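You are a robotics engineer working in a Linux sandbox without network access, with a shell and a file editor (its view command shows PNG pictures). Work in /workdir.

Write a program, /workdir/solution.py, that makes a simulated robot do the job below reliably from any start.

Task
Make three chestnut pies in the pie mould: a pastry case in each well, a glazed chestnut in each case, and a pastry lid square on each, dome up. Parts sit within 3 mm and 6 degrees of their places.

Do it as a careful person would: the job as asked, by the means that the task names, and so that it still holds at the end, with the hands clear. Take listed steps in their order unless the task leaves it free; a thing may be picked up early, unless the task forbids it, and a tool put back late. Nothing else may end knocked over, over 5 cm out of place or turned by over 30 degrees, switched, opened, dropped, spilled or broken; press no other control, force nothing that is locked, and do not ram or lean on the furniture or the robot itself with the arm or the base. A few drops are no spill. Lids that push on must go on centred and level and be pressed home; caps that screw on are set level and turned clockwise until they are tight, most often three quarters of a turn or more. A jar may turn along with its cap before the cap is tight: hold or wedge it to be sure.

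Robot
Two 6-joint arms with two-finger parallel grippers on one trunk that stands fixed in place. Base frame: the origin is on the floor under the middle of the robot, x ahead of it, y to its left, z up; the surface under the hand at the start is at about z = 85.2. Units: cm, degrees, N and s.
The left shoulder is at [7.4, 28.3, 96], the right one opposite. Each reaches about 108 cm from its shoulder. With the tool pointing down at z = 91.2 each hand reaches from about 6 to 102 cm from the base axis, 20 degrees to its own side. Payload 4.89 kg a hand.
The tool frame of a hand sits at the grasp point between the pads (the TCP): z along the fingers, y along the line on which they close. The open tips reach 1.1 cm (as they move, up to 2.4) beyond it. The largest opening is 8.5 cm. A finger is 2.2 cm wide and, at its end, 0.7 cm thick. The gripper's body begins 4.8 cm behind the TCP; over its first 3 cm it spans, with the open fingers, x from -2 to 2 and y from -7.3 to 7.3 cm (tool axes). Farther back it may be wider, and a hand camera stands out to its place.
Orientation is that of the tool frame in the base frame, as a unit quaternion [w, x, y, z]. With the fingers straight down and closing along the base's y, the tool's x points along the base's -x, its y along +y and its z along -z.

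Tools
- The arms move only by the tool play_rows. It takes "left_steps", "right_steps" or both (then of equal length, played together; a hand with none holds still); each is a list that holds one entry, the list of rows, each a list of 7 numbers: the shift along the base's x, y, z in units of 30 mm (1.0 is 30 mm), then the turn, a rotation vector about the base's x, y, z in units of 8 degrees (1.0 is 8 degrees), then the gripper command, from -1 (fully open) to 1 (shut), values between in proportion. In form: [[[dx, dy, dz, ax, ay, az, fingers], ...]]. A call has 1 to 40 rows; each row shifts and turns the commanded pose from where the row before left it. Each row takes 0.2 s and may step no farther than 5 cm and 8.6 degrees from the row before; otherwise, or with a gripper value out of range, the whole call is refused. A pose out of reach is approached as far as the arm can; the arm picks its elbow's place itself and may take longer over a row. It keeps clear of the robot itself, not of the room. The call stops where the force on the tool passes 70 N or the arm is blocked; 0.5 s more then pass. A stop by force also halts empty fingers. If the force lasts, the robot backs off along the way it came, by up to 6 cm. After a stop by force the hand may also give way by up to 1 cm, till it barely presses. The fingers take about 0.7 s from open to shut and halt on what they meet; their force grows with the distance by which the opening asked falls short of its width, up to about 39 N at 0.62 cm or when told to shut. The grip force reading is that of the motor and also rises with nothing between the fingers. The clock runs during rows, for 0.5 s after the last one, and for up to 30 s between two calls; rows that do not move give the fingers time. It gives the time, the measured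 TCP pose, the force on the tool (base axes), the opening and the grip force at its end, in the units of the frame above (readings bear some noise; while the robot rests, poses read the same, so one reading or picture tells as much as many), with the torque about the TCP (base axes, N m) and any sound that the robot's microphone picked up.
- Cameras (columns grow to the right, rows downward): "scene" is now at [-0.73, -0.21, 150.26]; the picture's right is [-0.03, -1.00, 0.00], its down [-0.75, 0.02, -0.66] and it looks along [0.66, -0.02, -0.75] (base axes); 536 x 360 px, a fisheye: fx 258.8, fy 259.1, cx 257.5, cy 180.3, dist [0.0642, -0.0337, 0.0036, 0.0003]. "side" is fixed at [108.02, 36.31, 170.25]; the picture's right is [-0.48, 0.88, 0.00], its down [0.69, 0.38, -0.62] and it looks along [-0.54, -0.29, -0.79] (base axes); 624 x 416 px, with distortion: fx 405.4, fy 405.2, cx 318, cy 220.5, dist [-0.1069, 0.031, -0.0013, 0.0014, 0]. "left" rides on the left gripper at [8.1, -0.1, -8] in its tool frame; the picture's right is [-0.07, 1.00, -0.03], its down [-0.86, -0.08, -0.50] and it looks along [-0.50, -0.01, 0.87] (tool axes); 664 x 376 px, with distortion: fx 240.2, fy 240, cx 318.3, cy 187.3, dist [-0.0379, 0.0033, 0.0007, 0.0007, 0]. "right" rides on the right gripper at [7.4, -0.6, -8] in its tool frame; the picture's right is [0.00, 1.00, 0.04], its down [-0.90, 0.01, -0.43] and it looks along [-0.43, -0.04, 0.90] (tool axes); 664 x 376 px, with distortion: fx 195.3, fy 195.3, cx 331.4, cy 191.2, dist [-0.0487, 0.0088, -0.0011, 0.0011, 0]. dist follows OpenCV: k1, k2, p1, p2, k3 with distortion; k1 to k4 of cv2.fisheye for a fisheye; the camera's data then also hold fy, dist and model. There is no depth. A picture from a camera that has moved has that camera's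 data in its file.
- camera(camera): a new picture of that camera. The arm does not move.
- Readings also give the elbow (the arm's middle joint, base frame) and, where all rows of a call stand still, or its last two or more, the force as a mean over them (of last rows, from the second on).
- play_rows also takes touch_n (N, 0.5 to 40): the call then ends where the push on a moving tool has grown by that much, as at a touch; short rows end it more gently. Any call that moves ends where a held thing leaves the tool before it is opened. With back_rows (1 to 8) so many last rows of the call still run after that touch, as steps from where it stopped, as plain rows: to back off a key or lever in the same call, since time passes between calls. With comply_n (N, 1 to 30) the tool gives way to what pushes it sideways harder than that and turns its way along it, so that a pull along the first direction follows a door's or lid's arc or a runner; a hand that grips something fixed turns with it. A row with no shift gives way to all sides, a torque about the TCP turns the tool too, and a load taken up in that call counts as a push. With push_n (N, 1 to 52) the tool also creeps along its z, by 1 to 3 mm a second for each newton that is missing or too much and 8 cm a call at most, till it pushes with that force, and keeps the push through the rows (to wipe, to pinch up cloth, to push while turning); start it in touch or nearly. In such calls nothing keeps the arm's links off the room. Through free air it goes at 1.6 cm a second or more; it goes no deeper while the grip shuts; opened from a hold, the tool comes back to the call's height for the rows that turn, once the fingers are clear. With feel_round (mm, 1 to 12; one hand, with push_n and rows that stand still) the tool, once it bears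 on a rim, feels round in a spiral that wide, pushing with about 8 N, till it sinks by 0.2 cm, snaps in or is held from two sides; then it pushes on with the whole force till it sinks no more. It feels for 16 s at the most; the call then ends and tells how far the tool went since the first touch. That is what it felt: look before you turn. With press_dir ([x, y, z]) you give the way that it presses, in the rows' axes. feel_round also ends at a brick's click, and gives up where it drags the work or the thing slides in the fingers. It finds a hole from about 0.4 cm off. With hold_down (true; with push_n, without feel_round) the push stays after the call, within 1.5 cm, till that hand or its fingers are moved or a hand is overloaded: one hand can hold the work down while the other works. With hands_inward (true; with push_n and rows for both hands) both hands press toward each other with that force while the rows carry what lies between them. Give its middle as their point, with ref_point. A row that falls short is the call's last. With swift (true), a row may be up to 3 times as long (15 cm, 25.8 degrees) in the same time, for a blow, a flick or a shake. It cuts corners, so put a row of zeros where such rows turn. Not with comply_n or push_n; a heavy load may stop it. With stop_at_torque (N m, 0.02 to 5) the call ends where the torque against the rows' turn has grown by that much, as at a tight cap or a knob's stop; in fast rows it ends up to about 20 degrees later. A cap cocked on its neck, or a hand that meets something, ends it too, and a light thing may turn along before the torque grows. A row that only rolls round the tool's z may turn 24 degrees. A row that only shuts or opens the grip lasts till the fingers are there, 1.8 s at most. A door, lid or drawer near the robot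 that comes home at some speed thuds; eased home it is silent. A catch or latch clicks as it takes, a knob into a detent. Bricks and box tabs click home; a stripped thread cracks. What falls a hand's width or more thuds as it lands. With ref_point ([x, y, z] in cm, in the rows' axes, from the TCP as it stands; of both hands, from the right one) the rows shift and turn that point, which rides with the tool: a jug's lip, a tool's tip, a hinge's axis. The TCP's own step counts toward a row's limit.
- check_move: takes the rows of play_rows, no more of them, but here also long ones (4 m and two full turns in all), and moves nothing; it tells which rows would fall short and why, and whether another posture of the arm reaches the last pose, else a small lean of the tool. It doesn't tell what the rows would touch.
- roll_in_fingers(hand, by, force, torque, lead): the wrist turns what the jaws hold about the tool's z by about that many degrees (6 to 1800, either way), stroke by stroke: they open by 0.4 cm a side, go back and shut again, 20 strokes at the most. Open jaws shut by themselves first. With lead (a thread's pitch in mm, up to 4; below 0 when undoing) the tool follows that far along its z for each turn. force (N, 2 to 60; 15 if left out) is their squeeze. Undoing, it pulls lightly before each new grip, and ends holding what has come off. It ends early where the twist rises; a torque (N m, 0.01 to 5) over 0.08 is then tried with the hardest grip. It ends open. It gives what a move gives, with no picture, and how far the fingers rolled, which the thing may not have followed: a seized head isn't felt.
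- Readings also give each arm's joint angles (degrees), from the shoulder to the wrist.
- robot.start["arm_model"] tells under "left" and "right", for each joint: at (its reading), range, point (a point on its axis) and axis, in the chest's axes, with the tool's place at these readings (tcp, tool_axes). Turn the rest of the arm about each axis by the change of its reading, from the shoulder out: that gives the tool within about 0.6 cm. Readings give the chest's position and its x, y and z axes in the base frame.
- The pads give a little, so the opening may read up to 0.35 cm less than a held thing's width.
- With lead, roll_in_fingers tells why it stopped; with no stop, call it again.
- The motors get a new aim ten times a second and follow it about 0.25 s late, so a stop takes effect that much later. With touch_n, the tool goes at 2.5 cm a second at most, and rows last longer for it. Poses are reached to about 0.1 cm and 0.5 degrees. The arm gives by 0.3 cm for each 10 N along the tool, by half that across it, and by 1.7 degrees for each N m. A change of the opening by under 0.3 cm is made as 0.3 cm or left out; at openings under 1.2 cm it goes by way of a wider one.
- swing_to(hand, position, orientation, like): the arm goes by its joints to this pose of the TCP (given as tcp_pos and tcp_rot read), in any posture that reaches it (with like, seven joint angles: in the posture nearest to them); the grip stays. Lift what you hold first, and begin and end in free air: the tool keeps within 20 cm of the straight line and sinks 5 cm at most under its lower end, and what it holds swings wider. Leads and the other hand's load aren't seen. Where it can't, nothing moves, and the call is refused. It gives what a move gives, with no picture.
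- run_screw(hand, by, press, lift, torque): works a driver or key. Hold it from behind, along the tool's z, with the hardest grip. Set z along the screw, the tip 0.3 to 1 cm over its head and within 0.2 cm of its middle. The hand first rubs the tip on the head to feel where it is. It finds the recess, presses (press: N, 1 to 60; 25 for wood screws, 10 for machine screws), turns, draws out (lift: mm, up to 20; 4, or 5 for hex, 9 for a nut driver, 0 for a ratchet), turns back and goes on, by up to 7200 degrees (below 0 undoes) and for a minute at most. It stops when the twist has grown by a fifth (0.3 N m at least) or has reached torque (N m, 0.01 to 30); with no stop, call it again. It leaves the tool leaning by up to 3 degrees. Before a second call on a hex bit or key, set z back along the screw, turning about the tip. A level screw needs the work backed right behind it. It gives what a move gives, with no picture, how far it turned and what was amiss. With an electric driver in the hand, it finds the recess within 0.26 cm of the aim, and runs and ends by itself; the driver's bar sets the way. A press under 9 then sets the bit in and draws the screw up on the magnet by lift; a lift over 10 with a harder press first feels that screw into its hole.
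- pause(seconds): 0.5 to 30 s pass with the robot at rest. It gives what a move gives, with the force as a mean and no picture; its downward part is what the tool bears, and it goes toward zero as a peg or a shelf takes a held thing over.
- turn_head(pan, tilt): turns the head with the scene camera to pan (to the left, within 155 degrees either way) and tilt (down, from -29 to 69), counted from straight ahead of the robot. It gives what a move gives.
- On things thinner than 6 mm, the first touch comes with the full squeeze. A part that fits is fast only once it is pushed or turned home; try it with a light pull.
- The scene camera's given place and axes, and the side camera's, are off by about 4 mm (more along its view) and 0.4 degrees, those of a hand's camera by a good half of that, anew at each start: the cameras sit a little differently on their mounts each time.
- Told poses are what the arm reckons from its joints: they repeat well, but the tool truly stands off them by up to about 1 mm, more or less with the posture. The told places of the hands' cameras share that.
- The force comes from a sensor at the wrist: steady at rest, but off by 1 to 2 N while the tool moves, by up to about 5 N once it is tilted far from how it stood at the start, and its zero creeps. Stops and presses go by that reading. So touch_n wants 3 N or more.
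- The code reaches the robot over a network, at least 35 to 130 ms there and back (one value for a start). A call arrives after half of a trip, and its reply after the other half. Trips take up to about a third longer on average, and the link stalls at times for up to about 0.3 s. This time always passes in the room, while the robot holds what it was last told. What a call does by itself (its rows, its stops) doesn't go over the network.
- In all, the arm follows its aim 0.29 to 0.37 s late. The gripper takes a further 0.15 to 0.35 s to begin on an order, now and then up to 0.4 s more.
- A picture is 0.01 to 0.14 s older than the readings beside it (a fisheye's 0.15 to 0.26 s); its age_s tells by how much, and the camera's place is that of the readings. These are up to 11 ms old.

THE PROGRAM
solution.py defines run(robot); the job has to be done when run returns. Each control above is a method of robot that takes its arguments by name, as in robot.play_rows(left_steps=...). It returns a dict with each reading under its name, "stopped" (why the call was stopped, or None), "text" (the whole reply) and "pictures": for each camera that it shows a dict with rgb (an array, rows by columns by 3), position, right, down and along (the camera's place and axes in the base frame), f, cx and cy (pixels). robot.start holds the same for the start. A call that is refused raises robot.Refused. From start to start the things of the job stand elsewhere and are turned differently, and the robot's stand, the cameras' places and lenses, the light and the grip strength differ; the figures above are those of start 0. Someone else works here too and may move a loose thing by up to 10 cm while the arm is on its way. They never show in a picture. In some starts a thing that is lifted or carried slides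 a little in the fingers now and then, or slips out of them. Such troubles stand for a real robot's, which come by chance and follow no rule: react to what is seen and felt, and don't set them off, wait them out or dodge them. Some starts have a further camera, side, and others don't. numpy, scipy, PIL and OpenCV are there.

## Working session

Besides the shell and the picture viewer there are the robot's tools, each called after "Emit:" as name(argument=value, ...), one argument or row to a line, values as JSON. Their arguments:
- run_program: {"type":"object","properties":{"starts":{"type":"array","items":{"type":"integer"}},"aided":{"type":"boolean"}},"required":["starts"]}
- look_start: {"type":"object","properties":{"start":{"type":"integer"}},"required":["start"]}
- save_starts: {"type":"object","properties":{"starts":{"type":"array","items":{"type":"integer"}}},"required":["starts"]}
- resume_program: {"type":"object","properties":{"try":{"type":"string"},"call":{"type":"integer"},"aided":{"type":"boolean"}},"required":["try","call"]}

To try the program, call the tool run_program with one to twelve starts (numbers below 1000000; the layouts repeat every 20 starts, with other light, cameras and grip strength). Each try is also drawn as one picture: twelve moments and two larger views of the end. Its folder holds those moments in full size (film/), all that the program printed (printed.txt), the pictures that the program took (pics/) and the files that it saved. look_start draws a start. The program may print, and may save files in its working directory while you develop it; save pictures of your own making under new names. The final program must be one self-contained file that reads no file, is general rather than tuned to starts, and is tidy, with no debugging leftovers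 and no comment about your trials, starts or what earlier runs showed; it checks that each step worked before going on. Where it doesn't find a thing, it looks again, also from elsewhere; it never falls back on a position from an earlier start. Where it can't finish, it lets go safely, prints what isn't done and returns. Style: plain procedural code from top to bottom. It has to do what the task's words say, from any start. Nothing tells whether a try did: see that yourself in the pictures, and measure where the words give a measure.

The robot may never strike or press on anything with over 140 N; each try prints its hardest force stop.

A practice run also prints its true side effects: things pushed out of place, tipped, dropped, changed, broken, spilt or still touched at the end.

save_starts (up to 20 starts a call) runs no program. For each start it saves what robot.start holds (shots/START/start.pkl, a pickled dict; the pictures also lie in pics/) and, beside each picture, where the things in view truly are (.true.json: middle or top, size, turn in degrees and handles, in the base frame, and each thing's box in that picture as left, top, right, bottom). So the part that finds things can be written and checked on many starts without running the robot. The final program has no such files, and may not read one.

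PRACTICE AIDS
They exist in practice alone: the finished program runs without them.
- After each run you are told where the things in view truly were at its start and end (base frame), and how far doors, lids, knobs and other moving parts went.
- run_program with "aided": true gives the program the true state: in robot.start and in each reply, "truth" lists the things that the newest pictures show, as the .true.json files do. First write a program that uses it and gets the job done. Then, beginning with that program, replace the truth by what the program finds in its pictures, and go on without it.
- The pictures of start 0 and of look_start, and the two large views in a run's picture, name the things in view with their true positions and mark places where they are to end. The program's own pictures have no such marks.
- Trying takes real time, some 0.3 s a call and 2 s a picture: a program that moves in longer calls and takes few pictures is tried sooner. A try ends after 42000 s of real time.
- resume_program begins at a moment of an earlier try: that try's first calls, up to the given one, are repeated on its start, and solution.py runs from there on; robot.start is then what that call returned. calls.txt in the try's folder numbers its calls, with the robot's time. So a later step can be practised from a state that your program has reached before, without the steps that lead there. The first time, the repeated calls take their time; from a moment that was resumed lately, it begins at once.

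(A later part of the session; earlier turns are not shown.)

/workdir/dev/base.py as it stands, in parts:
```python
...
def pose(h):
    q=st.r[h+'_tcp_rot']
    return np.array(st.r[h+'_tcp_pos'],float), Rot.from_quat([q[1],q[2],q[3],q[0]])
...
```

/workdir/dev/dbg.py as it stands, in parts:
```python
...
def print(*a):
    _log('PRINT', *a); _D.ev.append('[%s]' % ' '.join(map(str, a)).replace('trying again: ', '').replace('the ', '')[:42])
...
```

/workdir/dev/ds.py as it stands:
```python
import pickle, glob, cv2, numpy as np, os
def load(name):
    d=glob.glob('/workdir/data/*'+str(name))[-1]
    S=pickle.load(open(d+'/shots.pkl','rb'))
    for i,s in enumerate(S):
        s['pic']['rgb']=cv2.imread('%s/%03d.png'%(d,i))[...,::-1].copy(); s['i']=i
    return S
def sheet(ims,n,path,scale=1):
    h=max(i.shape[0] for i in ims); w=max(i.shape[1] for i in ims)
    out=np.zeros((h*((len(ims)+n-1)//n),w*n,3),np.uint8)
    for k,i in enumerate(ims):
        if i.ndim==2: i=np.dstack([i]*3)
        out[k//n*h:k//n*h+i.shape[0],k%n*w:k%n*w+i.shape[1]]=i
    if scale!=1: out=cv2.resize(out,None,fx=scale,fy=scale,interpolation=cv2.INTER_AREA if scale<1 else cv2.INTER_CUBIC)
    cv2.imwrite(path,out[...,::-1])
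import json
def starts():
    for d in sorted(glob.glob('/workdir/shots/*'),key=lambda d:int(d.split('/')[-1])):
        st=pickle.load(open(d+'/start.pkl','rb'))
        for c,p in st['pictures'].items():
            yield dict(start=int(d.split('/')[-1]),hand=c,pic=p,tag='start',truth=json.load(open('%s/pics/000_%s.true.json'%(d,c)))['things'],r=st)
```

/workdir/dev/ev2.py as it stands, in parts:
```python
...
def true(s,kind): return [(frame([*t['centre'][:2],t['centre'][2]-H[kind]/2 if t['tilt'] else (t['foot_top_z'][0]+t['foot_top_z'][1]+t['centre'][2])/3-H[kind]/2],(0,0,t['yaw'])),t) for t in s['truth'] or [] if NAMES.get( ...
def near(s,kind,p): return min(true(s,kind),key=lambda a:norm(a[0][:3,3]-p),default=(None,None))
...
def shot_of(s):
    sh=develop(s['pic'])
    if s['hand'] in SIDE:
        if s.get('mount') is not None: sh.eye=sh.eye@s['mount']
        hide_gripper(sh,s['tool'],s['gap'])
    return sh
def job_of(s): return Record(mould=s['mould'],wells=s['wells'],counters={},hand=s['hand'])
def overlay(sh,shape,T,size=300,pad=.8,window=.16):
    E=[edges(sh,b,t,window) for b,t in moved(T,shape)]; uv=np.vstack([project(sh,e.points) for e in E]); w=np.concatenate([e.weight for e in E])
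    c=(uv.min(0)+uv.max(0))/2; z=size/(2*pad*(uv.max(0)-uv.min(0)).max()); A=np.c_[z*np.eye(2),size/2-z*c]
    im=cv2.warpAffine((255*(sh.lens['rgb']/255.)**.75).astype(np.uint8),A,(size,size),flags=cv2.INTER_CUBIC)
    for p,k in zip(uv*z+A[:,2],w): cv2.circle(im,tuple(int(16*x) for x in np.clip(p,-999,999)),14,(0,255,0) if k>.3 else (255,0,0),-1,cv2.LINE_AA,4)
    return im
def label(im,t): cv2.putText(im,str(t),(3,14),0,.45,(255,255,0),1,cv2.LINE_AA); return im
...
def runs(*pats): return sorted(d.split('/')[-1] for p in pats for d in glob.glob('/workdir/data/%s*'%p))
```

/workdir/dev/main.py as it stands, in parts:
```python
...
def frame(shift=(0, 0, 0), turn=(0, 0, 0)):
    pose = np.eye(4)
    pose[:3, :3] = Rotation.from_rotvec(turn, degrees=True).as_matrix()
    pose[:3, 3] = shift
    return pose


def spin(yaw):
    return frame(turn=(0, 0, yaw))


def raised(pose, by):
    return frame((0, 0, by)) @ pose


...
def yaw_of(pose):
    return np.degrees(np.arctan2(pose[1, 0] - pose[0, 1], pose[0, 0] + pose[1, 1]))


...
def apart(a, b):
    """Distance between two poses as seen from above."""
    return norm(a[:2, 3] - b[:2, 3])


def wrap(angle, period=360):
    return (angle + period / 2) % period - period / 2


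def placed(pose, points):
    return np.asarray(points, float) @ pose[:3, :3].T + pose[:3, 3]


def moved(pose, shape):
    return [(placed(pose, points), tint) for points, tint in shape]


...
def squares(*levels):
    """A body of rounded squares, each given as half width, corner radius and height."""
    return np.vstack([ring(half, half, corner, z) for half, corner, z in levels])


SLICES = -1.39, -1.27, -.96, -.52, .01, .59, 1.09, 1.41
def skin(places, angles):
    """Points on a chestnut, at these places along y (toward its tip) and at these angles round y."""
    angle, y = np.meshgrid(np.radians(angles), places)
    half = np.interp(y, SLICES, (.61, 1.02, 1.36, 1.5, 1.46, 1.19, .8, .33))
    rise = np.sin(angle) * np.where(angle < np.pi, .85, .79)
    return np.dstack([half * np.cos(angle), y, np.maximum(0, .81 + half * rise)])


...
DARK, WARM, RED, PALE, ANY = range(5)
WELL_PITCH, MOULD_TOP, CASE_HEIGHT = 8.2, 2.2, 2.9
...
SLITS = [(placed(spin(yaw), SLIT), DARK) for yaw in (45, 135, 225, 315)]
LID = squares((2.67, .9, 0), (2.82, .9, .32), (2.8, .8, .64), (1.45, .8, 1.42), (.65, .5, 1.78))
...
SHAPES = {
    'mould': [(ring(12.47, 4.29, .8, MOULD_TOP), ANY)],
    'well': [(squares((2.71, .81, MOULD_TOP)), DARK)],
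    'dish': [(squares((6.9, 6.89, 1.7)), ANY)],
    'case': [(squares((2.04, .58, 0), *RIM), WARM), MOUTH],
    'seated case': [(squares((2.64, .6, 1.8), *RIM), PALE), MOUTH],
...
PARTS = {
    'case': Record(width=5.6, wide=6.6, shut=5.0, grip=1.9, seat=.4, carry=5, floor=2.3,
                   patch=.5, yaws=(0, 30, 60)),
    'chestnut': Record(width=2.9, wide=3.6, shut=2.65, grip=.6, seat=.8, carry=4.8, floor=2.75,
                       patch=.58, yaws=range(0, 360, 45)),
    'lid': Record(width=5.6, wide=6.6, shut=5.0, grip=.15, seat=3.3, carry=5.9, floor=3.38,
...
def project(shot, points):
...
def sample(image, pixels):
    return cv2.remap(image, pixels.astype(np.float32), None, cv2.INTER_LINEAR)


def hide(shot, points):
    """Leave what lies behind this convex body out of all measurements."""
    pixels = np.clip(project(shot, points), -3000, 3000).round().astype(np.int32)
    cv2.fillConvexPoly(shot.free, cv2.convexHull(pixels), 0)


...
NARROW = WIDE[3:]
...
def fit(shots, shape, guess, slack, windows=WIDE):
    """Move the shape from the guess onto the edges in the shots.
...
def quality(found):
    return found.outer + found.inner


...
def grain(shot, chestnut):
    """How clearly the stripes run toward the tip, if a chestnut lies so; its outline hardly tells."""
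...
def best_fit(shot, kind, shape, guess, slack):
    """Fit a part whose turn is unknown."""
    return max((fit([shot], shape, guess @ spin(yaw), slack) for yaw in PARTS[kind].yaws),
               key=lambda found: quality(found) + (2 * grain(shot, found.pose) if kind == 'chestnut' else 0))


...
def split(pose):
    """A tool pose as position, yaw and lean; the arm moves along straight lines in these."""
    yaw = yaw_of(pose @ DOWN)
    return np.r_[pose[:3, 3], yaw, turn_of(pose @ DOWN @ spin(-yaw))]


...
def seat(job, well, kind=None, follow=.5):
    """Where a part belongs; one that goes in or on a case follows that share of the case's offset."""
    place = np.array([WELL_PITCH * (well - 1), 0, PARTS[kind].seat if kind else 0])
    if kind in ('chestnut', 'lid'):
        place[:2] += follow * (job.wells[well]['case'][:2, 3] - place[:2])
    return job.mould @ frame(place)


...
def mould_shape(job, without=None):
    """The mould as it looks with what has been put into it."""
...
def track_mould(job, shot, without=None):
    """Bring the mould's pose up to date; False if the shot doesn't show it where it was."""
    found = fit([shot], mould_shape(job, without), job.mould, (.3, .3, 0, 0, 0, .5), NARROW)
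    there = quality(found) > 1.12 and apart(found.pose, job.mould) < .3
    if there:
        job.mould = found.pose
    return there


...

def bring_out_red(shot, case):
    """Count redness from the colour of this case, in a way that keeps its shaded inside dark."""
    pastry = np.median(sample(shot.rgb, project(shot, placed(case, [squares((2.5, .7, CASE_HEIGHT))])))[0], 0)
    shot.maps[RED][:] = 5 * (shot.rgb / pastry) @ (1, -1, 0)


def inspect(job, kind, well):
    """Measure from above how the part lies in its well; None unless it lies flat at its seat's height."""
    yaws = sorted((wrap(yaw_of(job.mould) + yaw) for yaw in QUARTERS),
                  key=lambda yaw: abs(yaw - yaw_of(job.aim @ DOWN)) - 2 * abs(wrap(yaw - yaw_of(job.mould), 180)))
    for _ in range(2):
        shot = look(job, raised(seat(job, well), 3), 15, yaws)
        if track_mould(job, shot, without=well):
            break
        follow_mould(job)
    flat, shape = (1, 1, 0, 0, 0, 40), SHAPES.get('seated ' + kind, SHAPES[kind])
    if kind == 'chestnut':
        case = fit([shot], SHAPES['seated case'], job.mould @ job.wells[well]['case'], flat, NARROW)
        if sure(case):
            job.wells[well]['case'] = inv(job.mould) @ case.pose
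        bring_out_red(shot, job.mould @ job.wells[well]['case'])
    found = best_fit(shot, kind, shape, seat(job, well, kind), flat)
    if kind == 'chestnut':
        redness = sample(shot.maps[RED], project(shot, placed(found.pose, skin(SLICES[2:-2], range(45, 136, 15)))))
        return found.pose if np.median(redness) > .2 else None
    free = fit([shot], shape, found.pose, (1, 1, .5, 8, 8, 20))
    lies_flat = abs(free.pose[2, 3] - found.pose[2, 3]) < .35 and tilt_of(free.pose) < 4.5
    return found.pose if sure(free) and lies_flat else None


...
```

```bash
cd /workdir; cat dev/dbg.py; cat dev/mk.sh; cat dev/t27.py; cat dev/ev2.py
```

```text
# ---- development wrappers
import os, pickle, functools, traceback
np.set_printoptions(precision=2, suppress=True, linewidth=170)
_D = Record(n=0, shots=[], job=None, log=open('log.txt', 'w'), ev=[], goal=None)
def _fmt(v):
    if isinstance(v, np.ndarray) and v.shape == (4, 4):
        T = v if v[2, 2] > 0 else v @ DOWN
        return '<%.2f %.2f %.2f y%.1f t%.1f>' % (*v[:3, 3], yaw_of(T), tilt_of(T))
    if isinstance(v, Record):
        if hasattr(v, 'outer'): return '%s o%.2f i%.2f s%.2f' % (_fmt(v.pose), v.outer, v.inner, v.seen)
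        if hasattr(v, 'cost'): return 'way(%s c%.0f %s q%d lean%.0f w%d)' % (v.hand, v.cost, _fmt(v.pose), v.yaw, tilt_of(v.hold @ DOWN), v.well)
        if hasattr(v, 'likeness'): return '(%.0f %.0f %.2f)' % (*v.pose[:2, 3], v.likeness)
        return ''
    if isinstance(v, list): return '[' + ', '.join(_fmt(x) for x in v if not isinstance(x, tuple)) + ']'
    if isinstance(v, tuple): return ''
    if isinstance(v, float): return '%.2f' % v
    return str(v)
def _log(*a): _print('%.0f' % _D.job.readings['clock'], *a, file=_D.log, flush=True)
_print = print
def print(*a):
    _log('PRINT', *a); _D.ev.append('[%s]' % ' '.join(map(str, a)).replace('trying again: ', '').replace('the ', '')[:42])
_BIG = 'bring pick place nudge adjust draw_inward put_back calibrate follow_mould find_mould review turn_over'.split()
def _wrap(name):
    if name not in globals(): return
    f = globals()[name]
    def g(*a, **k):
        if name in _BIG: _log(name.upper(), *[_fmt(x) for x in a])
        if name in _BIG and name not in ('pick', 'place'): _D.ev.append({'bring': a[1][:2] if name == 'bring' else '', 'review': '/', 'nudge': 'N', 'adjust': 'A', 'follow_mould': 'F', 'draw_inward': 'D', 'calibrate': 'C', 'find_mould': 'M'}.get(name, name[:4].upper()))
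        r = f(*a, **k); j = _D.job
        if name in ('spot_parts', 'spot_mould', 'spot_dish', 'pick', 'place', 'check'):
            if not (name == 'spot_parts' and not r): _log('  ', name, a[1] if name == 'spot_parts' else '', '->', _fmt(r if name != 'spot_parts' else [x for x in r if quality(x) > .9]))
            if name in ('pick', 'place', 'check') and not r and _D.ev[-1] != 'D': _D.ev.append('!' + name)
        if name == 'in_hand': _log('   in_hand', _fmt(a[2].hold @ inv(r)), _fmt(_D.best)[-18:], reading(j, 'finger_gap'), reading(j, 'finger_force'))
        if name == 'track_mould': _log('   track', r, _fmt(_D.last))
        if name == 'calibrate': _log('   calibrated', _fmt(j.mould), j.mounts[j.hand][:3, 3])
        if name == 'inspect': _log('   inspect', a[1:], _fmt(inv(seat(j, a[2])) @ r) if r is not None else None, _fmt(_D.last)[-37:], 'TRUE', _true(a[1], seat(j, a[2], a[1]), [_D.shots[-1]]))
        if name == 'move': _D.goal = a[1]
        if name == 'grip': _log('   grip %.2f' % a[1], reading(j, 'finger_gap'), reading(j, 'finger_force'), reading(j, 'ft_force'), _fmt(tool(j)), 'err', (tool(j) - _D.goal)[:3, 3])
        if name == 'play' and r:
            _log('   STOP', r[:70], reading(j, 'ft_force'), _fmt(tool(j)), reading(j, 'finger_gap'), reading(j, 'finger_force'))
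            if abs(np.array(a[1])).max() and _D.ev[-2:] != ['C', 'F']: _D.ev.append('slip' if 'left the tool' in r else 'touch')
        if name == 'fit':
            _D.last = r
            if _D.best is None or quality(r) > quality(_D.best): _D.best = r
        return r
    globals()[name] = g
def _true(kind, at, shots):
    for s in shots[::-1]:
        T = s['truth'] or []; M = [t for t in T if t['name'] == 'pie mould']
        P = [t for t in T if t['name'].endswith(kind) and norm(np.array(t['centre'][:2]) - at[:2, 3]) < 2.5]
        if M and P:
            yaw = M[0]['yaw'] + np.clip(wrap(yaw_of(at) - M[0]['yaw'], 180), -.5, .5); yaw = yaw_of(at) + wrap(yaw - yaw_of(at), 180)
            d = placed(inv(frame(M[0]['centre'], (0, 0, yaw))), P[0]['centre']); d[0] = wrap(d[0], 8.2); d[2] -= {'case': .75, 'chestnut': .75, 'lid': 3.1}[kind]
            return np.r_[d, wrap(P[0]['yaw'] - yaw, 90), P[0]['tilt']]
for _n in _BIG + 'spot_parts spot_mould spot_dish check in_hand track_mould inspect grip play fit move'.split(): _wrap(_n)
_use, _run = use, run
def use(job, hand): _D.job = job; _use(job, hand)
def run(robot):
    d = '/workdir/data/' + os.path.basename(os.getcwd()); os.makedirs(d, exist_ok=True)
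    def camera(camera):
        r = robot.camera(camera=camera); p = r['pictures'][camera]; j = _D.job; _D.best = None
        cv2.imwrite('%s/%03d.png' % (d, len(_D.shots)), p['rgb'][..., ::-1])
        tag = [f.name for f in traceback.extract_stack() if f.name not in ('g', 'camera', 'snap', 'look', '<listcomp>')][-1]
        _log('  pic', len(_D.shots), tag)
        _D.shots.append(dict(tag=tag, hand=camera, pic={k: v for k, v in p.items() if k != 'rgb'}, truth=r.get('truth'), tool=tool(j), gap=reading(j, 'finger_gap'), mount=j.mounts.get(camera), mould=j.mould.copy(), wells=[dict(w) for w in j.wells]))
        pickle.dump(_D.shots, open(d + '/shots.pkl', 'wb'))
        return r
    _run(Record(start=robot.start, Refused=robot.Refused, play_rows=robot.play_rows, pause=robot.pause, camera=camera))
    _print(' '.join(_D.ev)[:900]); j = _D.job; camera('scene'); out = []; ok = True
    for k in PARTS:
        for w in range(3):
            t = _true(k, seat(j, w), _D.shots)
            out.append('--' if t is None else '%.2f' % norm(t[:3]) + ('/y%.0f' % t[3] if abs(t[3]) > 3 else '') + ('/t%d' % t[4] if t[4] else ''))
            ok &= t is not None and norm(t[:3]) < .3 and t[4] < 6 and (k == 'chestnut' or abs(t[3]) < 6)
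        out.append('|')
    _print('OK' if ok else 'BAD', *out, len(_D.shots), 'pics')
cd /workdir; cat dev/main.py dev/dbg.py > solution.py; python -c "import ast;ast.parse(open('solution.py').read())"
# replay all inspections
from ev2 import *; import sys, collections
E=collections.defaultdict(list); Q=collections.defaultdict(list); R={'full':[],'empty':[]}
last={}
_fit=main.fit
def fit2(*a): last['f']=_fit(*a); return last['f']
main.fit=fit2
_t=main.track_mould
def t2(*a,**k): r=_t(*a,**k); last['q']=quality(last['f']); return True
main.track_mould=t2
_m=np.median
for n in runs(*sys.argv[1:]):
    c=collections.Counter()
    for s in load(n):
        if s['tag']!='inspect': continue
        j=job_of(s); p=placed(s['tool'],(4,0,9)); w=min(range(3),key=lambda w:norm(seat(j,w)[:3,3]-p))
        if len(j.wells[w])>2: continue
        k=list(PARTS)[len(j.wells[w])]; T,t=near(s,k,seat(j,w,k)[:3,3]); c[k]+=1
        if t is None or t['tilt'] or apart(T,seat(j,w))>1 or c[k]>10: continue
        sh=shot_of(s); main.look=lambda *a:sh
        P=main.inspect(j,k,w); Q[k].append((last['q'],last['f'].outer,last['f'].inner))
        if k!='lid':
            if k=='case': j.wells[w]['case']=inv(j.mould)@T; bring_out_red(sh,T); X=best_fit(sh,'chestnut',SHAPES['chestnut'],seat(j,w,'chestnut'),(1,1,0,0,0,40)).pose
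            else: X=P if P is not None else T
            R['full' if k=='chestnut' else 'empty'].append(np.median(sample(sh.maps[RED], project(sh, placed(X, skin(SLICES[2:-2], range(45, 136, 15)))))))
        if P is None: print('None',n,s['i'],k); continue
        e=(P-T-j.mould+true(s,'mould')[0][0])[:3,3]; E[k].append([norm(e[:2]),*(s['tool'][:3,:3].T@e)[:2],wrap(yaw_of(P)-yaw_of(T),360 if k=='chestnut' else 90)])
        if norm(e[:2])>.2: print(n,s['i'],k,np.array(E[k][-1]))
for k,A in E.items():
    A=np.array(A); print(k,len(A),'rms %.3f'%np.sqrt((A[:,0]**2).mean()),np.percentile(A[:,0],(95,100)),A[:,1:].mean(0),'track/outer/inner',np.percentile(Q[k],(0,10),axis=0).T.round(2).tolist())
for k,r in R.items(): print(k,np.percentile(r,(0,10,50,90,100)))
from ds import *; import main; from main import *
np.set_printoptions(precision=2,suppress=True,linewidth=170)
NAMES={'pastry case':'case','pastry lid':'lid','glazed chestnut':'chestnut','pie mould':'mould','shallow chestnut dish':'dish'}
H={'case':2.9,'lid':1.8,'chestnut':2.1,'mould':2.2,'dish':1.7}
def true(s,kind): return [(frame([*t['centre'][:2],t['centre'][2]-H[kind]/2 if t['tilt'] else (t['foot_top_z'][0]+t['foot_top_z'][1]+t['centre'][2])/3-H[kind]/2],(0,0,t['yaw'])),t) for t in s['truth'] or [] if NAMES.get(t['name'])==kind]
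def near(s,kind,p): return min(true(s,kind),key=lambda a:norm(a[0][:3,3]-p),default=(None,None))
def F(T): return '<%.2f %.2f %.2f y%.1f t%.1f>' % (*T[:3, 3], yaw_of(T), tilt_of(T))
def shot_of(s):
    sh=develop(s['pic'])
    if s['hand'] in SIDE:
        if s.get('mount') is not None: sh.eye=sh.eye@s['mount']
        hide_gripper(sh,s['tool'],s['gap'])
    return sh
def job_of(s): return Record(mould=s['mould'],wells=s['wells'],counters={},hand=s['hand'])
def overlay(sh,shape,T,size=300,pad=.8,window=.16):
    E=[edges(sh,b,t,window) for b,t in moved(T,shape)]; uv=np.vstack([project(sh,e.points) for e in E]); w=np.concatenate([e.weight for e in E])
    c=(uv.min(0)+uv.max(0))/2; z=size/(2*pad*(uv.max(0)-uv.min(0)).max()); A=np.c_[z*np.eye(2),size/2-z*c]
    im=cv2.warpAffine((255*(sh.lens['rgb']/255.)**.75).astype(np.uint8),A,(size,size),flags=cv2.INTER_CUBIC)
    for p,k in zip(uv*z+A[:,2],w): cv2.circle(im,tuple(int(16*x) for x in np.clip(p,-999,999)),14,(0,255,0) if k>.3 else (255,0,0),-1,cv2.LINE_AA,4)
    return im
def label(im,t): cv2.putText(im,str(t),(3,14),0,.45,(255,255,0),1,cv2.LINE_AA); return im
def true_wells(s,M):
    W=[{},{},{}]
    for i in range(3):
        for k in PARTS:
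            for T,_ in true(s,k):
                d=(inv(M)@T)[:3,3]-(8.2*(i-1),0,PARTS[k].seat)
                if norm(d[:2])<1 and abs(d[2])<.4: W[i][k]=inv(M)@T
    return W
def calibrated(name):
    """all shots with mounts from the calibration views, height set by the truth"""
    S=load(name); mounts={}
    for h in SIDE:
        C=[s for s in S if s['tag'] in('calib',) and s['hand']==h]
        if not C:
            I=[s['i'] for s in S if s['tag']=='calibrate' and s['hand']==h]
            if not I: continue
            C=S[I[-1]-3:I[-1]+1]
        sh=[shot_of({**s,'mount':None}) for s in C]; M=true(C[0],'mould')[0][0]
        f=fit(sh,mould_shape(Record(mould=M,wells=true_wells(C[0],M))),M,(2,2,1,0,0,10,.3,.3,.3,.25,.25,.25)); dz=M[2,3]-f.pose[2,3]
        mounts[h]=Record(m=f.mount@inv(sh[0].eye)@raised(sh[0].eye,dz),f=f,M=M,Mv=raised(f.pose,dz),dz=dz)
    for s in S:
        s['kind']={'nut':'chestnut'}.get(s.get('kind'),s.get('kind'))
        s['shot']=shot_of({**s,'mount':mounts[s['hand']].m if s['hand'] in mounts else None})
    return S,mounts
def runs(*pats): return sorted(d.split('/')[-1] for p in pats for d in glob.glob('/workdir/data/%s*'%p))
```

```bash
cd /workdir/dev; sed -i "s/def job_of(s): return Record(mould=s\['mould'\],wells=s\['wells'\],counters={},hand=s\['hand'\])/def job_of(s): return Record(mould=s['mould'],wells=s['wells'],counters={},hand=s['hand'],aim=s['tool'])/" ev2.py; time python t27.py 024 026 027
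```

```text
024_start201 67 lid [ 0.24  0.04 -0.24 -0.18]
024_start219 28 chestnut [   0.25    0.2    -0.15 -109.61]
024_start219 62 lid [0.23 0.23 0.01 0.05]
024_start219 63 lid [ 0.22  0.13  0.18 -0.29]
027_start306 37 chestnut [  0.22  -0.15  -0.17 -11.42]
027_start306 48 chestnut [ 0.21  0.03 -0.21  2.99]
027_start306 53 chestnut [  0.29  -0.14  -0.25 -23.06]
027_start307 28 chestnut [  0.41   0.04  -0.41 -93.3 ]
027_start309 77 lid [ 0.25 -0.01 -0.25  0.04]
None 027_start310 81 lid
case 93 rms 0.079 [0.14 0.16] [ 0.02 -0.   -0.08] track/outer/inner [[1.26, 1.47], [0.98, 0.99], [0.76, 0.85]]
chestnut 159 rms 0.096 [0.17 0.41] [ 0.02 -0.02 -1.4 ] track/outer/inner [[1.25, 1.49], [0.29, 0.49], [0.29, 0.49]]
lid 80 rms 0.106 [0.19 0.25] [ 0.04 -0.01 -0.04] track/outer/inner [[0.86, 1.37], [0.79, 0.86], [0.9, 0.91]]
full [0.28 0.37 0.53 0.76 0.8 ]
empty [0.09 0.11 0.14 0.18 0.25]
real	1m8.639s
user	1m0.122s
sys	0m0.946s
```

```bash
cd /workdir/dev; cat ds.py; cat > t28.py <<'E'
# overlays of chosen inspections: run:index
from ev2 import *; import sys
ims=[]
for a in sys.argv[1:]:
    n,i=a.split(':'); s=load(runs(n[:3]+'_start'+n[4:])[0])[int(i)]
    j=job_of(s); p=placed(s['tool'],(4,0,9)); w=min(range(3),key=lambda w:norm(seat(j,w)[:3,3]-p))
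    k=list(PARTS)[len(j.wells[w])]; T,t=near(s,k,seat(j,w,k)[:3,3]); M0=j.mould.copy()
    sh=shot_of(s); main.look=lambda *a:sh; main.follow_mould=lambda *a:print('follow')
    P=main.inspect(j,k,w); M=true(s,'mould')[0][0]
    print(a,k,w,'P-T',None if P is None else (P-T)[:3,3],'M-Mt',(j.mould-M)[:3,3],'before',(M0-M)[:3,3],wrap(yaw_of(j.mould)-yaw_of(M),180).round(2))
    ims.append(label(overlay(sh,SHAPES.get('seated '+k,SHAPES[k]),T if P is None else P,pad=1.1 if k=='chestnut' else .8),a))
    ims.append(overlay(sh,mould_shape(j,w),j.mould,pad=.55))
sheet(ims,'/workdir/v/t28.png',4)
E
python t28.py 024_201:67 024_219:62 027_309:77 027_310:81 027_306:53 027_307:28
```

```text
import pickle, glob, cv2, numpy as np, os
def load(name):
    d=glob.glob('/workdir/data/*'+str(name))[-1]
    S=pickle.load(open(d+'/shots.pkl','rb'))
    for i,s in enumerate(S):
        s['pic']['rgb']=cv2.imread('%s/%03d.png'%(d,i))[...,::-1].copy(); s['i']=i
    return S
def sheet(ims,n,path,scale=1):
    h=max(i.shape[0] for i in ims); w=max(i.shape[1] for i in ims)
    out=np.zeros((h*((len(ims)+n-1)//n),w*n,3),np.uint8)
    for k,i in enumerate(ims):
        if i.ndim==2: i=np.dstack([i]*3)
        out[k//n*h:k//n*h+i.shape[0],k%n*w:k%n*w+i.shape[1]]=i
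    if scale!=1: out=cv2.resize(out,None,fx=scale,fy=scale,interpolation=cv2.INTER_AREA if scale<1 else cv2.INTER_CUBIC)
    cv2.imwrite(path,out[...,::-1])
import json
def starts():
    for d in sorted(glob.glob('/workdir/shots/*'),key=lambda d:int(d.split('/')[-1])):
        st=pickle.load(open(d+'/start.pkl','rb'))
        for c,p in st['pictures'].items():
            yield dict(start=int(d.split('/')[-1]),hand=c,pic=p,tag='start',truth=json.load(open('%s/pics/000_%s.true.json'%(d,c)))['things'],r=st)
024_201:67 lid 0 P-T [-0.03 -0.02 -0.02] M-Mt [ 0.17  0.12 -0.02] before [ 0.12  0.13 -0.02] -0.11
024_219:62 lid 1 P-T [-0.03  0.08 -0.12] M-Mt [-0.1  -0.14 -0.12] before [-0.07 -0.17 -0.12] 0.12
027_309:77 lid 0 P-T [ 0.   -0.03 -0.09] M-Mt [ 0.17  0.16 -0.09] before [ 0.19  0.09 -0.09] -0.34
follow
follow
027_310:81 lid 1 P-T None M-Mt [-0.04  0.04 -0.07] before [-0.04  0.04 -0.07] -0.05
027_306:53 chestnut 2 P-T [ 0.11 -0.15 -0.06] M-Mt [ 0.01  0.12 -0.04] before [ 0.04  0.08 -0.04] 0.38
027_307:28 chestnut 2 P-T [-0.11 -0.28 -0.1 ] M-Mt [-0.1   0.13 -0.09] before [-0.11  0.13 -0.09] -0.07Traceback (most recent call last):
  File "/workdir/dev/t28.py", line 13, in <module>
    sheet(ims,'/workdir/v/t28.png',4)
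    ~~~~~^^^^^^^^^^^^^^^^^^^^^^^^^^^^
  File "/workdir/dev/ds.py", line 10, in sheet
    out=np.zeros((h*((len(ims)+n-1)//n),w*n,3),np.uint8)
                      ~~~~~~~~^~
TypeError: unsupported operand type(s) for +: 'int' and 'str'
```

```bash
cd /workdir/dev; sed -i "s#sheet(ims,'/workdir/v/t28.png',4)#sheet(ims,4,'/workdir/v/t28.png')#" t28.py; python t28.py 024_201:67 024_219:62 027_309:77 027_310:81 027_306:53 027_307:28 >/dev/null
```

```text
(no output)
```

View /workdir/v/t28.png

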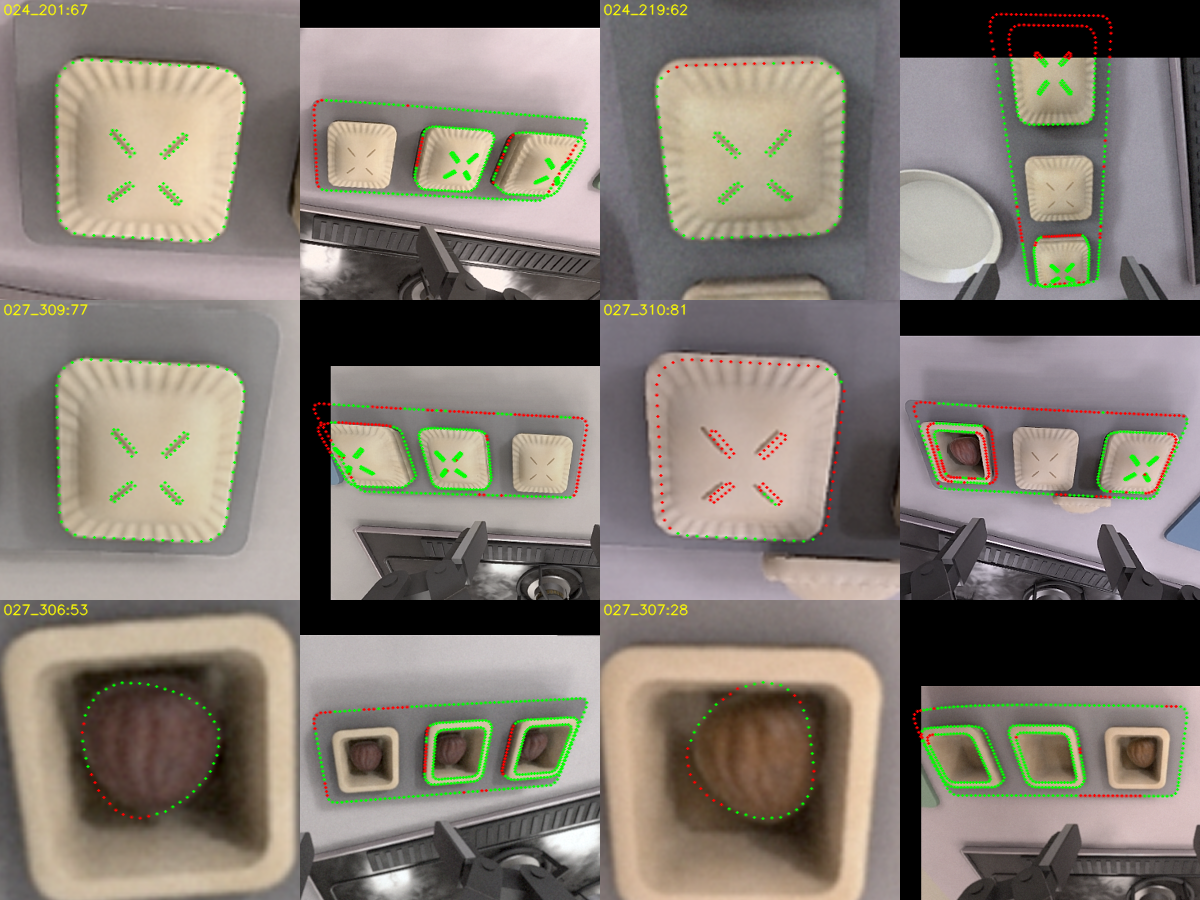

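```bash
cd /workdir/dev; cat > t29.py <<'E'
# bias of the pieces of the mould's shape in inspection pictures
from ev2 import *; import sys, collections
E=collections.defaultdict(list)
for n in runs(*sys.argv[1:]):
    for s in load(n):
        if s['tag']!='inspect': continue
        j=job_of(s); p=placed(s['tool'],(4,0,9)); w=min(range(3),key=lambda w:norm(seat(j,w)[:3,3]-p))
        if len(j.wells[w])!=2: continue
        T,t=near(s,'lid',seat(j,w,'lid')[:3,3])
        if t is None or t['tilt'] or apart(T,seat(j,w))>1: continue
        sh=shot_of(s); M=true(s,'mould')[0][0]; dz=j.mould[2,3]-M[2,3]
        M=frame(M[:3,3]+(0,0,dz))@spin(yaw_of(j.mould)); T[2,3]=M[2,3]+3.3
        ref=(fit([sh],SHAPES['seated lid'],T,(1,1,0,0,0,5),NARROW).pose-T)[:3,3]
        R=s['tool'][:3,:3].T; side=abs(s['tool'][:3,1]@M[:3,0])>.7
        f=fit([sh],SHAPES['mould'],M,(.3,.3,0,0,0,.5),NARROW); loc=frame((8.2*(w-1),0,0))
        E['outline',side].append(np.r_[(R@((f.pose@loc-M@loc)[:3,3]-ref))[:2],f.outer])
        E['ref',side].append(np.r_[(R@ref)[:2],dz])
        E['stored',side].append(np.r_[(R@((j.mould-M)[:3,3]-ref))[:2],0])
        for v in range(3):
            if v==w: continue
            L,l=near(s,'lid',seat(j,v,'lid')[:3,3]); C,c=near(s,'case',seat(j,v,'case')[:3,3])
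            away=(seat(j,v)-seat(j,w))[:3,3]; away/=norm(away)
            if C is None or apart(C,seat(j,v))>1: C=seat(j,v,'case')
            C[2,3]=M[2,3]+.4
            if apart(L,seat(j,v))<1 and not l['tilt']:
                L[2,3]=M[2,3]+3.3
                hull=(np.vstack([LID,placed(inv(L)@C,SHAPES['seated case'][0][0])]),PALE)
                for name,shape in (('hull',[hull]),('slits',SLITS)):
                    f=fit([sh],shape,L,(.3,.3,0,0,0,.5),NARROW); e=(f.pose-L)[:3,3]-ref
                    if f.outer>.3: E[name+str(abs(v-w)),side].append([(R@e)[0],e@away,f.outer])
            else:
                for name,shape in (('case',SHAPES['seated case'][:1]),('mouth',SHAPES['seated case'][1:])):
                    f=fit([sh],shape,C,(.3,.3,0,0,0,.5),NARROW); e=(f.pose-C)[:3,3]-ref
                    if f.outer>.3: E[name+str(abs(v-w)),side].append([(R@e)[0],e@away,f.outer])
for k,A in sorted(E.items()):
    A=np.array(A); print(k,len(A),'mean',A.mean(0),'sd',A.std(0))
E
python t29.py 024 026 027 2>&1 | grep -v Warn
```

```text
  return Record(pose=pose, mount=mount, outer=outer, inner=inner, seen=outline[1] / outline[2])
('case1', np.False_) 2 mean [ 0.   -0.01  0.9 ] sd [0.01 0.   0.09]
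('case1', np.True_) 30 mean [0.01 0.03 0.85] sd [0.05 0.04 0.12]
('case2', np.True_) 18 mean [0.01 0.02 0.84] sd [0.07 0.07 0.08]
('hull1', np.False_) 10 mean [-0.06  0.05  0.87] sd [0.06 0.06 0.1 ]
('hull1', np.True_) 67 mean [-0.01  0.02  0.92] sd [0.05 0.06 0.06]
('hull2', np.False_) 3 mean [-0.12  0.12  0.78] sd [0.05 0.05 0.08]
('hull2', np.True_) 33 mean [-0.03  0.01  0.85] sd [0.07 0.09 0.06]
('mouth1', np.False_) 2 mean [0.05 0.08 0.94] sd [0.08 0.05 0.05]
('mouth1', np.True_) 30 mean [-0.    0.01  0.94] sd [0.06 0.07 0.11]
('mouth2', np.True_) 18 mean [0.01 0.04 0.96] sd [0.07 0.06 0.06]
('outline', np.False_) 8 mean [-0.01 -0.01  0.78] sd [0.04 0.01 0.04]
('outline', np.True_) 74 mean [-0.03 -0.02  0.81] sd [0.05 0.06 0.1 ]
('ref', np.False_) 8 mean [ 0.01 -0.   -0.07] sd [0.03 0.03 0.05]
('ref', np.True_) 74 mean [-0.01 -0.02 -0.05] sd [0.08 0.06 0.08]
('slits1', np.False_) 8 mean [-0.04  0.04  0.94] sd [0.05 0.05 0.09]
('slits1', np.True_) 67 mean [-0.02  0.01  0.95] sd [0.05 0.06 0.03]
('slits2', np.False_) 1 mean [-0.03  0.03  0.95] sd [0. 0. 0.]
('slits2', np.True_) 33 mean [-0.04  0.02  0.94] sd [0.06 0.06 0.09]
('stored', np.False_) 8 mean [-0.02 -0.    0.  ] sd [0.16 0.03 0.  ]
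('stored', np.True_) 74 mean [-0.05  0.01  0.  ] sd [0.06 0.09 0.  ]
```

```bash
cd /workdir/dev; cat > t30.py <<'E'
# variants of mould tracking in inspection pictures
from ev2 import *; import sys, collections
E=collections.defaultdict(list)
for n in runs(*sys.argv[1:]):
    for s in load(n):
        if s['tag']!='inspect': continue
        j=job_of(s); p=placed(s['tool'],(4,0,9)); w=min(range(3),key=lambda w:norm(seat(j,w)[:3,3]-p))
        if len(j.wells[w])>2: continue
        k=list(PARTS)[len(j.wells[w])]; r='lid' if k=='lid' else 'case'
        T,t=near(s,r,seat(j,w,r)[:3,3])
        if t is None or t['tilt'] or apart(T,seat(j,w))>1: continue
        sh=shot_of(s); M=true(s,'mould')[0][0]; dz=j.mould[2,3]-M[2,3]
        M=frame(M[:3,3]+(0,0,dz))@spin(yaw_of(j.mould)); T[2,3]=M[2,3]+PARTS[r].seat
        if apart(M,j.mould)>1: continue
        ref=(fit([sh],SHAPES['seated '+r],T,(1,1,0,0,0,5),NARROW).pose-T)[:3,3]; loc=frame((8.2*(w-1),0,0))
        def note(name,f): 
            e=M[:3,:3].T@((f.pose@loc-M@loc)[:3,3]-ref); E[k,name].append([*e[:2],norm(e[:2])])
            if name=='Bzh' and norm(e[:2])>.19: print(n,s['i'],e)
        a=fit([sh],mould_shape(j,w),j.mould,(.3,.3,0,0,0,.5),NARROW); note('A',a)
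        az=fit([sh],mould_shape(j,w),j.mould,(.3,.3,.1,0,0,.5),NARROW); note('Az',az)
        bare=SHAPES['mould']+[b for v in range(3) if v!=w and not j.wells[v] for b in moved(frame((8.2*(v-1),0,0)),SHAPES['well'])]
        note('B',fit([sh],bare,a.pose,(.1,.1,0,0,0,.3),(.22,.16,.16)))
        note('Bz',fit([sh],bare,az.pose,(.1,.1,.1,0,0,.3),(.22,.16,.16)))
        for v in range(3):
            if j.wells[v] or v==w: hide(sh,placed(seat(j,v),squares((2.9,.8,2.2),(3,.8,4 if 'lid' in j.wells[v] or (v==w and k=='lid') else 3.4))))
        note('Bzh',fit([sh],bare,az.pose,(.1,.1,.1,0,0,.3),(.22,.16,.16)))
for k,A in sorted(E.items()):
    A=np.array(A); print(k,len(A),'mean',A[:,:2].mean(0),'sd',(A[:,:2].std(0)*10),'rms %.3f'%np.sqrt((A[:,2]**2).mean()),np.percentile(A[:,2],(90,100)))
E
python t30.py 024 026 027 2>&1 | grep -v Warn
```

```text
024_start219 62 [ 0.23  0.01 -0.07]
024_start219 63 [ 0.05  0.19 -0.04]
027_start309 55 [0.19 0.03 0.1 ]
027_start310 81 [0.28 0.09 0.19]
('case', 'A') 93 mean [0.   0.01] sd [0.55 0.56] rms 0.081 [0.12 0.17]
('case', 'Az') 93 mean [-0.    0.01] sd [0.5  0.56] rms 0.077 [0.11 0.17]
('case', 'B') 93 mean [-0.    0.02] sd [0.52 0.6 ] rms 0.081 [0.11 0.18]
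('case', 'Bz') 93 mean [-0.    0.02] sd [0.5 0.6] rms 0.080 [0.11 0.18]
('case', 'Bzh') 93 mean [-0.    0.02] sd [0.48 0.6 ] rms 0.079 [0.11 0.18]
('chestnut', 'A') 304 mean [0.01 0.02] sd [0.53 0.62] rms 0.084 [0.12 0.19]
('chestnut', 'Az') 304 mean [0.01 0.02] sd [0.48 0.61] rms 0.080 [0.11 0.17]
('chestnut', 'B') 304 mean [-0.    0.02] sd [0.49 0.62] rms 0.080 [0.11 0.17]
('chestnut', 'Bz') 304 mean [0.   0.02] sd [0.49 0.63] rms 0.081 [0.12 0.17]
('chestnut', 'Bzh') 304 mean [0.   0.01] sd [0.49 0.63] rms 0.081 [0.12 0.17]
('lid', 'A') 82 mean [0.02 0.01] sd [0.91 0.58] rms 0.111 [0.17 0.31]
('lid', 'Az') 82 mean [0.02 0.01] sd [0.72 0.58] rms 0.096 [0.13 0.25]
('lid', 'B') 82 mean [0.02 0.01] sd [0.76 0.57] rms 0.098 [0.13 0.31]
('lid', 'Bz') 82 mean [0.01 0.02] sd [0.64 0.57] rms 0.088 [0.11 0.26]
('lid', 'Bzh') 82 mean [0.02 0.02] sd [0.69 0.57] rms 0.093 [0.12 0.3 ]
```

```bash
cd /workdir/dev; python - <<'E'
s=open('main.py').read()
s=s.replace("""job.mould, (.3, .3, 0, 0, 0, .5), NARROW)
    there = quality(found) > 1.12 and apart(found.pose, job.mould) < .3
    if there:
        job.mould = found.pose
""","""job.mould, (.3, .3, .1, 0, 0, .5), NARROW)
    there = quality(found) > 1.12 and apart(found.pose, job.mould) < .3
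    if there:
        job.mould = raised(found.pose, (job.mould - found.pose)[2, 3])
""")
open('main.py','w').write(s)
E
cat > t31.py <<'E'
# full against empty cases
from ev2 import *; import sys, collections
ims=[]
for n in runs(*sys.argv[1:]):
    R={'case':[],'chestnut':[]}
    for s in load(n):
        if s['tag']!='inspect': continue
        j=job_of(s); p=placed(s['tool'],(4,0,9)); w=min(range(3),key=lambda w:norm(seat(j,w)[:3,3]-p))
        if len(j.wells[w])>1: continue
        k=list(PARTS)[len(j.wells[w])]; T,t=near(s,k,seat(j,w,k)[:3,3])
        if t is None or t['tilt'] or apart(T,seat(j,w))>1 or len(R[k])>5: continue
        sh=shot_of(s); C=near(s,'case',seat(j,w,k)[:3,3])[0]; j.wells[w]['case']=inv(j.mould)@C
        bring_out_red(sh,C); f=best_fit(sh,'chestnut',SHAPES['chestnut'],seat(j,w,'chestnut'),(1,1,0,0,0,40))
        px=project(sh, placed(f.pose, skin(SLICES[2:-2], range(45, 136, 15))))
        pastry = np.median(sample(sh.rgb, project(sh, placed(C, [squares((2.5, .7, CASE_HEIGHT))])))[0], 0)
        c=np.median((sample(sh.rgb,px)/pastry).reshape(-1,3),0)
        R[k].append([5*(c[0]-c[1]),c[1],np.log(c[0]/c[1]),np.log(c[1]/c[2]),f.outer,grain(sh,f.pose)])
    print(n,'empty',np.max(R['case'],0),'full',np.min(R['chestnut'],0),'G',round(np.min(R['case'],0)[1],2),round(np.max(R['chestnut'],0)[1],2))
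E
python t31.py 024 026 027
```

```text
024_start200 empty [0.21 0.42 0.1  0.18 0.21 0.5 ] full [0.5  0.27 0.3  0.22 0.72 0.28] G 0.38 0.29
024_start201 empty [0.18 0.46 0.11 0.33 0.24 0.41] full [0.39 0.22 0.28 0.06 0.64 0.28] G 0.33 0.25
024_start208 empty [0.16 0.41 0.08 0.21 0.26 0.35] full [ 0.74  0.25  0.45 -0.08  0.92  0.3 ] G 0.39 0.26
024_start219 empty [0.25 0.57 0.12 0.17 0.37 0.28] full [ 0.47  0.19  0.35 -0.03  0.52  0.16] G 0.38 0.22
026_start203 empty [0.15 0.42 0.07 0.12 0.26 0.26] full [0.31 0.28 0.19 0.17 0.51 0.12] G 0.41 0.3
026_start205 empty [0.18 0.4  0.09 0.12 0.24 0.39] full [ 0.59  0.3   0.32 -0.04  0.76  0.3 ] G 0.36 0.33
026_start208 empty [0.13 0.42 0.06 0.17 0.25 0.33] full [ 0.75  0.24  0.48 -0.09  0.92  0.32] G 0.4 0.27
027_start302 empty [0.19 0.44 0.09 0.07 0.26 0.38] full [ 0.56  0.29  0.32 -0.11  0.7   0.25] G 0.41 0.32
027_start304 empty [0.16 0.46 0.08 0.12 0.28 0.29] full [ 0.35  0.25  0.24 -0.02  0.71  0.3 ] G 0.39 0.26
027_start306 empty [0.18 0.46 0.09 0.14 0.27 0.28] full [ 0.4   0.23  0.3  -0.08  0.41  0.17] G 0.41 0.25
027_start307 empty [0.25 0.44 0.13 0.25 0.28 0.22] full [0.42 0.3  0.23 0.23 0.56 0.22] G 0.33 0.32
027_start309 empty [0.21 0.42 0.12 0.25 0.27 0.32] full [0.52 0.25 0.33 0.03 0.7  0.28] G 0.33 0.27
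027_start310 empty [0.17 0.48 0.08 0.14 0.25 0.32] full [ 0.66  0.27  0.39 -0.05  0.79  0.28] G 0.42 0.27
027_start311 empty [0.15 0.48 0.07 0.24 0.29 0.27] full [ 0.48  0.28  0.29 -0.09  0.82  0.23] G 0.39 0.29
027_start312 empty [0.16 0.54 0.08 0.08 0.26 0.38] full [0.37 0.22 0.27 0.05 0.54 0.26] G 0.38 0.25
027_start313 empty [0.23 0.49 0.11 0.11 0.31 0.31] full [ 0.65  0.3   0.34 -0.01  0.8   0.32] G 0.38 0.32
027_start317 empty [0.14 0.45 0.07 0.18 0.21 0.27] full [0.55 0.27 0.33 0.13 0.93 0.29] G 0.42 0.28
```

```bash
cd /workdir/dev; python - <<'E'
s=open('main.py').read()
s=s.replace("""    pastry = np.median(sample(shot.rgb, project(shot, placed(case, [squares((2.5, .7, CASE_HEIGHT))])))[0], 0)
    shot.maps[RED][:] = 5 * (shot.rgb / pastry) @ (1, -1, 0)
""","""    shot.rgb /= colour_at(shot, placed(case, [squares((2.5, .7, CASE_HEIGHT))]))
    shot.maps[RED][:] = shot.rgb @ (5, -5, 0)
""")
s=s.replace('''def bring_out_red(shot, case):
    """Count redness from the colour of this case, in a way that keeps its shaded inside dark."""
''','''def colour_at(shot, points):
    return np.median(sample(shot.rgb, project(shot, points)), (0, 1))


def bring_out_red(shot, case):
    """Count colours from that of this case, and redness in a way that keeps its shaded inside dark."""
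''')
s=s.replace("""        redness = sample(shot.maps[RED], project(shot, placed(found.pose, skin(SLICES[2:-2], range(45, 136, 15)))))
        return found.pose if np.median(redness) > .2 else None
""","""        red, green, _ = colour_at(shot, placed(found.pose, skin(SLICES[2:-2], range(45, 136, 15))))
        return found.pose if red / green + found.outer / 5 > 1.25 else None
""")
open('main.py','w').write(s)
s=open('t27.py').read()
a=s.index("        if k!='lid':"); b=s.index("        if P is None")
s=s[:a]+s[b:]; s=s[:s.index("for k,r in R.items()")]
open('t27.py','w').write(s)
E
python t27.py 024 026 027
cat > t32.py <<'E'
# chestnut in case: picture, redness, truth
from ev2 import *; import sys
ims=[]
for a in sys.argv[1:]:
    n,i=a.split(':'); s=load(runs(n[:3]+'_start'+n[4:])[0])[int(i)]
    j=job_of(s); p=placed(s['tool'],(4,0,9)); w=min(range(3),key=lambda w:norm(seat(j,w)[:3,3]-p))
    k='chestnut'; T,t=near(s,k,seat(j,w,k)[:3,3])
    sh=shot_of(s); main.look=lambda *a:sh; main.follow_mould=lambda *a:print('follow')
    P=main.inspect(j,k,w); T[2,3]=P[2,3]
    g=fit([sh],SHAPES[k],T,(1,1,0,0,0,40),NARROW); f=fit([sh],SHAPES[k],P,np.zeros(6),[.16])
    print(a,(P-T)[:2,3],'%.2f %.2f'%(f.outer,grain(sh,P)),'from truth',(g.pose-T)[:2,3],'%.0f %.2f %.2f'%(wrap(yaw_of(g.pose)-yaw_of(T)),g.outer,grain(sh,g.pose)))
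    ims.append(label(overlay(sh,SHAPES[k],P,240,pad=.9),a))
    sh.lens=dict(sh.lens,rgb=np.dstack([np.clip(sh.maps[RED]*350,0,255)]*3))
    ims.append(overlay(sh,SHAPES[k],T,240,pad=.9))
sheet(ims,4,'/workdir/v/t32.png')
E
python t32.py 027_307:28 027_306:53 024_219:28 027_306:37
```

```text
024_start219 27 chestnut [  0.47  -0.41  -0.23 -17.12]
024_start219 62 lid [0.24 0.24 0.01 0.05]
024_start219 63 lid [ 0.21  0.14  0.15 -0.29]
026_start203 31 chestnut [ 0.23 -0.23 -0.01  1.62]
027_start307 28 chestnut [  0.36   0.06  -0.35 -92.45]
None 027_start310 81 lid
case 93 rms 0.075 [0.13 0.17] [ 0.02  0.01 -0.08] track/outer/inner [[1.35, 1.49], [0.98, 0.99], [0.76, 0.85]]
chestnut 159 rms 0.102 [0.17 0.47] [-0.01  0.02 -0.42] track/outer/inner [[1.36, 1.5], [0.32, 0.49], [0.32, 0.49]]
lid 80 rms 0.091 [0.14 0.24] [ 0.03  0.01 -0.05] track/outer/inner [[0.98, 1.45], [0.78, 0.86], [0.9, 0.91]]
027_307:28 [-0.13 -0.28] 0.54 0.25 from truth [-0.13  0.09] 5 0.61 0.23
027_306:53 [0.1  0.01] 0.72 0.29 from truth [0.1  0.01] 3 0.63 0.32
024_219:28 [-0.15  0.05] 0.77 0.24 from truth [-0.17  0.09] 7 0.73 0.26
027_306:37 [ 0.13 -0.05] 0.65 0.39 from truth [ 0.13 -0.03] -3 0.69 0.40
```

View /workdir/v/t32.png

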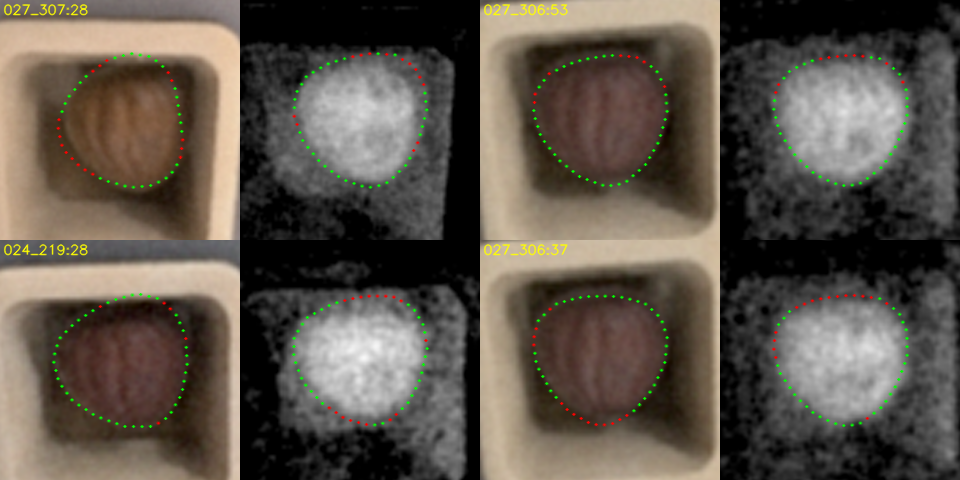

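```bash
cd /workdir/dev; python - <<'E'
s=open('main.py').read()
s=s.replace('''def bring_out_red(shot, case):
    """Count colours from that of this case, and redness in a way that keeps its shaded inside dark."""
''','''def peer_into(shot, case):
    """Keep only the inside of this case; count redness from its colour, so that its shade stays dark."""
''')
s=s.replace("""    shot.maps[RED][:] = shot.rgb @ (5, -5, 0)
""","""    shot.maps[RED][:] = shot.rgb @ (5, -5, 0)
    hide(shot, placed(case, squares((2.15, .6, CASE_HEIGHT))))
    shot.free = 1 - shot.free
""").replace("bring_out_red","peer_into")
open('main.py','w').write(s)
E
sed -i 's/c\[k\]>10/c[k]>30/' t27.py; python t27.py 024 026 027
```

```text
024_start200 68 chestnut [   0.21   -0.2    -0.04 -109.4 ]
024_start219 27 chestnut [ 0.72 -0.49 -0.54 29.19]
024_start219 28 chestnut [  0.38  -0.32  -0.21 -22.74]
024_start219 62 lid [0.24 0.24 0.01 0.05]
024_start219 63 lid [ 0.21  0.14  0.15 -0.29]
026_start203 31 chestnut [ 0.23 -0.23 -0.01  1.2 ]
026_start203 51 chestnut [ 0.22 -0.22 -0.02 -4.4 ]
027_start306 48 chestnut [  0.43  -0.33  -0.28 -31.28]
027_start307 28 chestnut [  0.4   -0.3   -0.26 -25.02]
None 027_start310 81 lid
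case 93 rms 0.075 [0.13 0.17] [ 0.02  0.01 -0.08] track/outer/inner [[1.35, 1.49], [0.98, 0.99], [0.76, 0.85]]
chestnut 255 rms 0.114 [0.18 0.72] [-0.02  0.02 -1.52] track/outer/inner [[1.36, 1.52], [0.32, 0.52], [0.32, 0.52]]
lid 81 rms 0.091 [0.14 0.24] [ 0.03  0.01 -0.05] track/outer/inner [[0.98, 1.46], [0.78, 0.87], [0.9, 0.91]]
```

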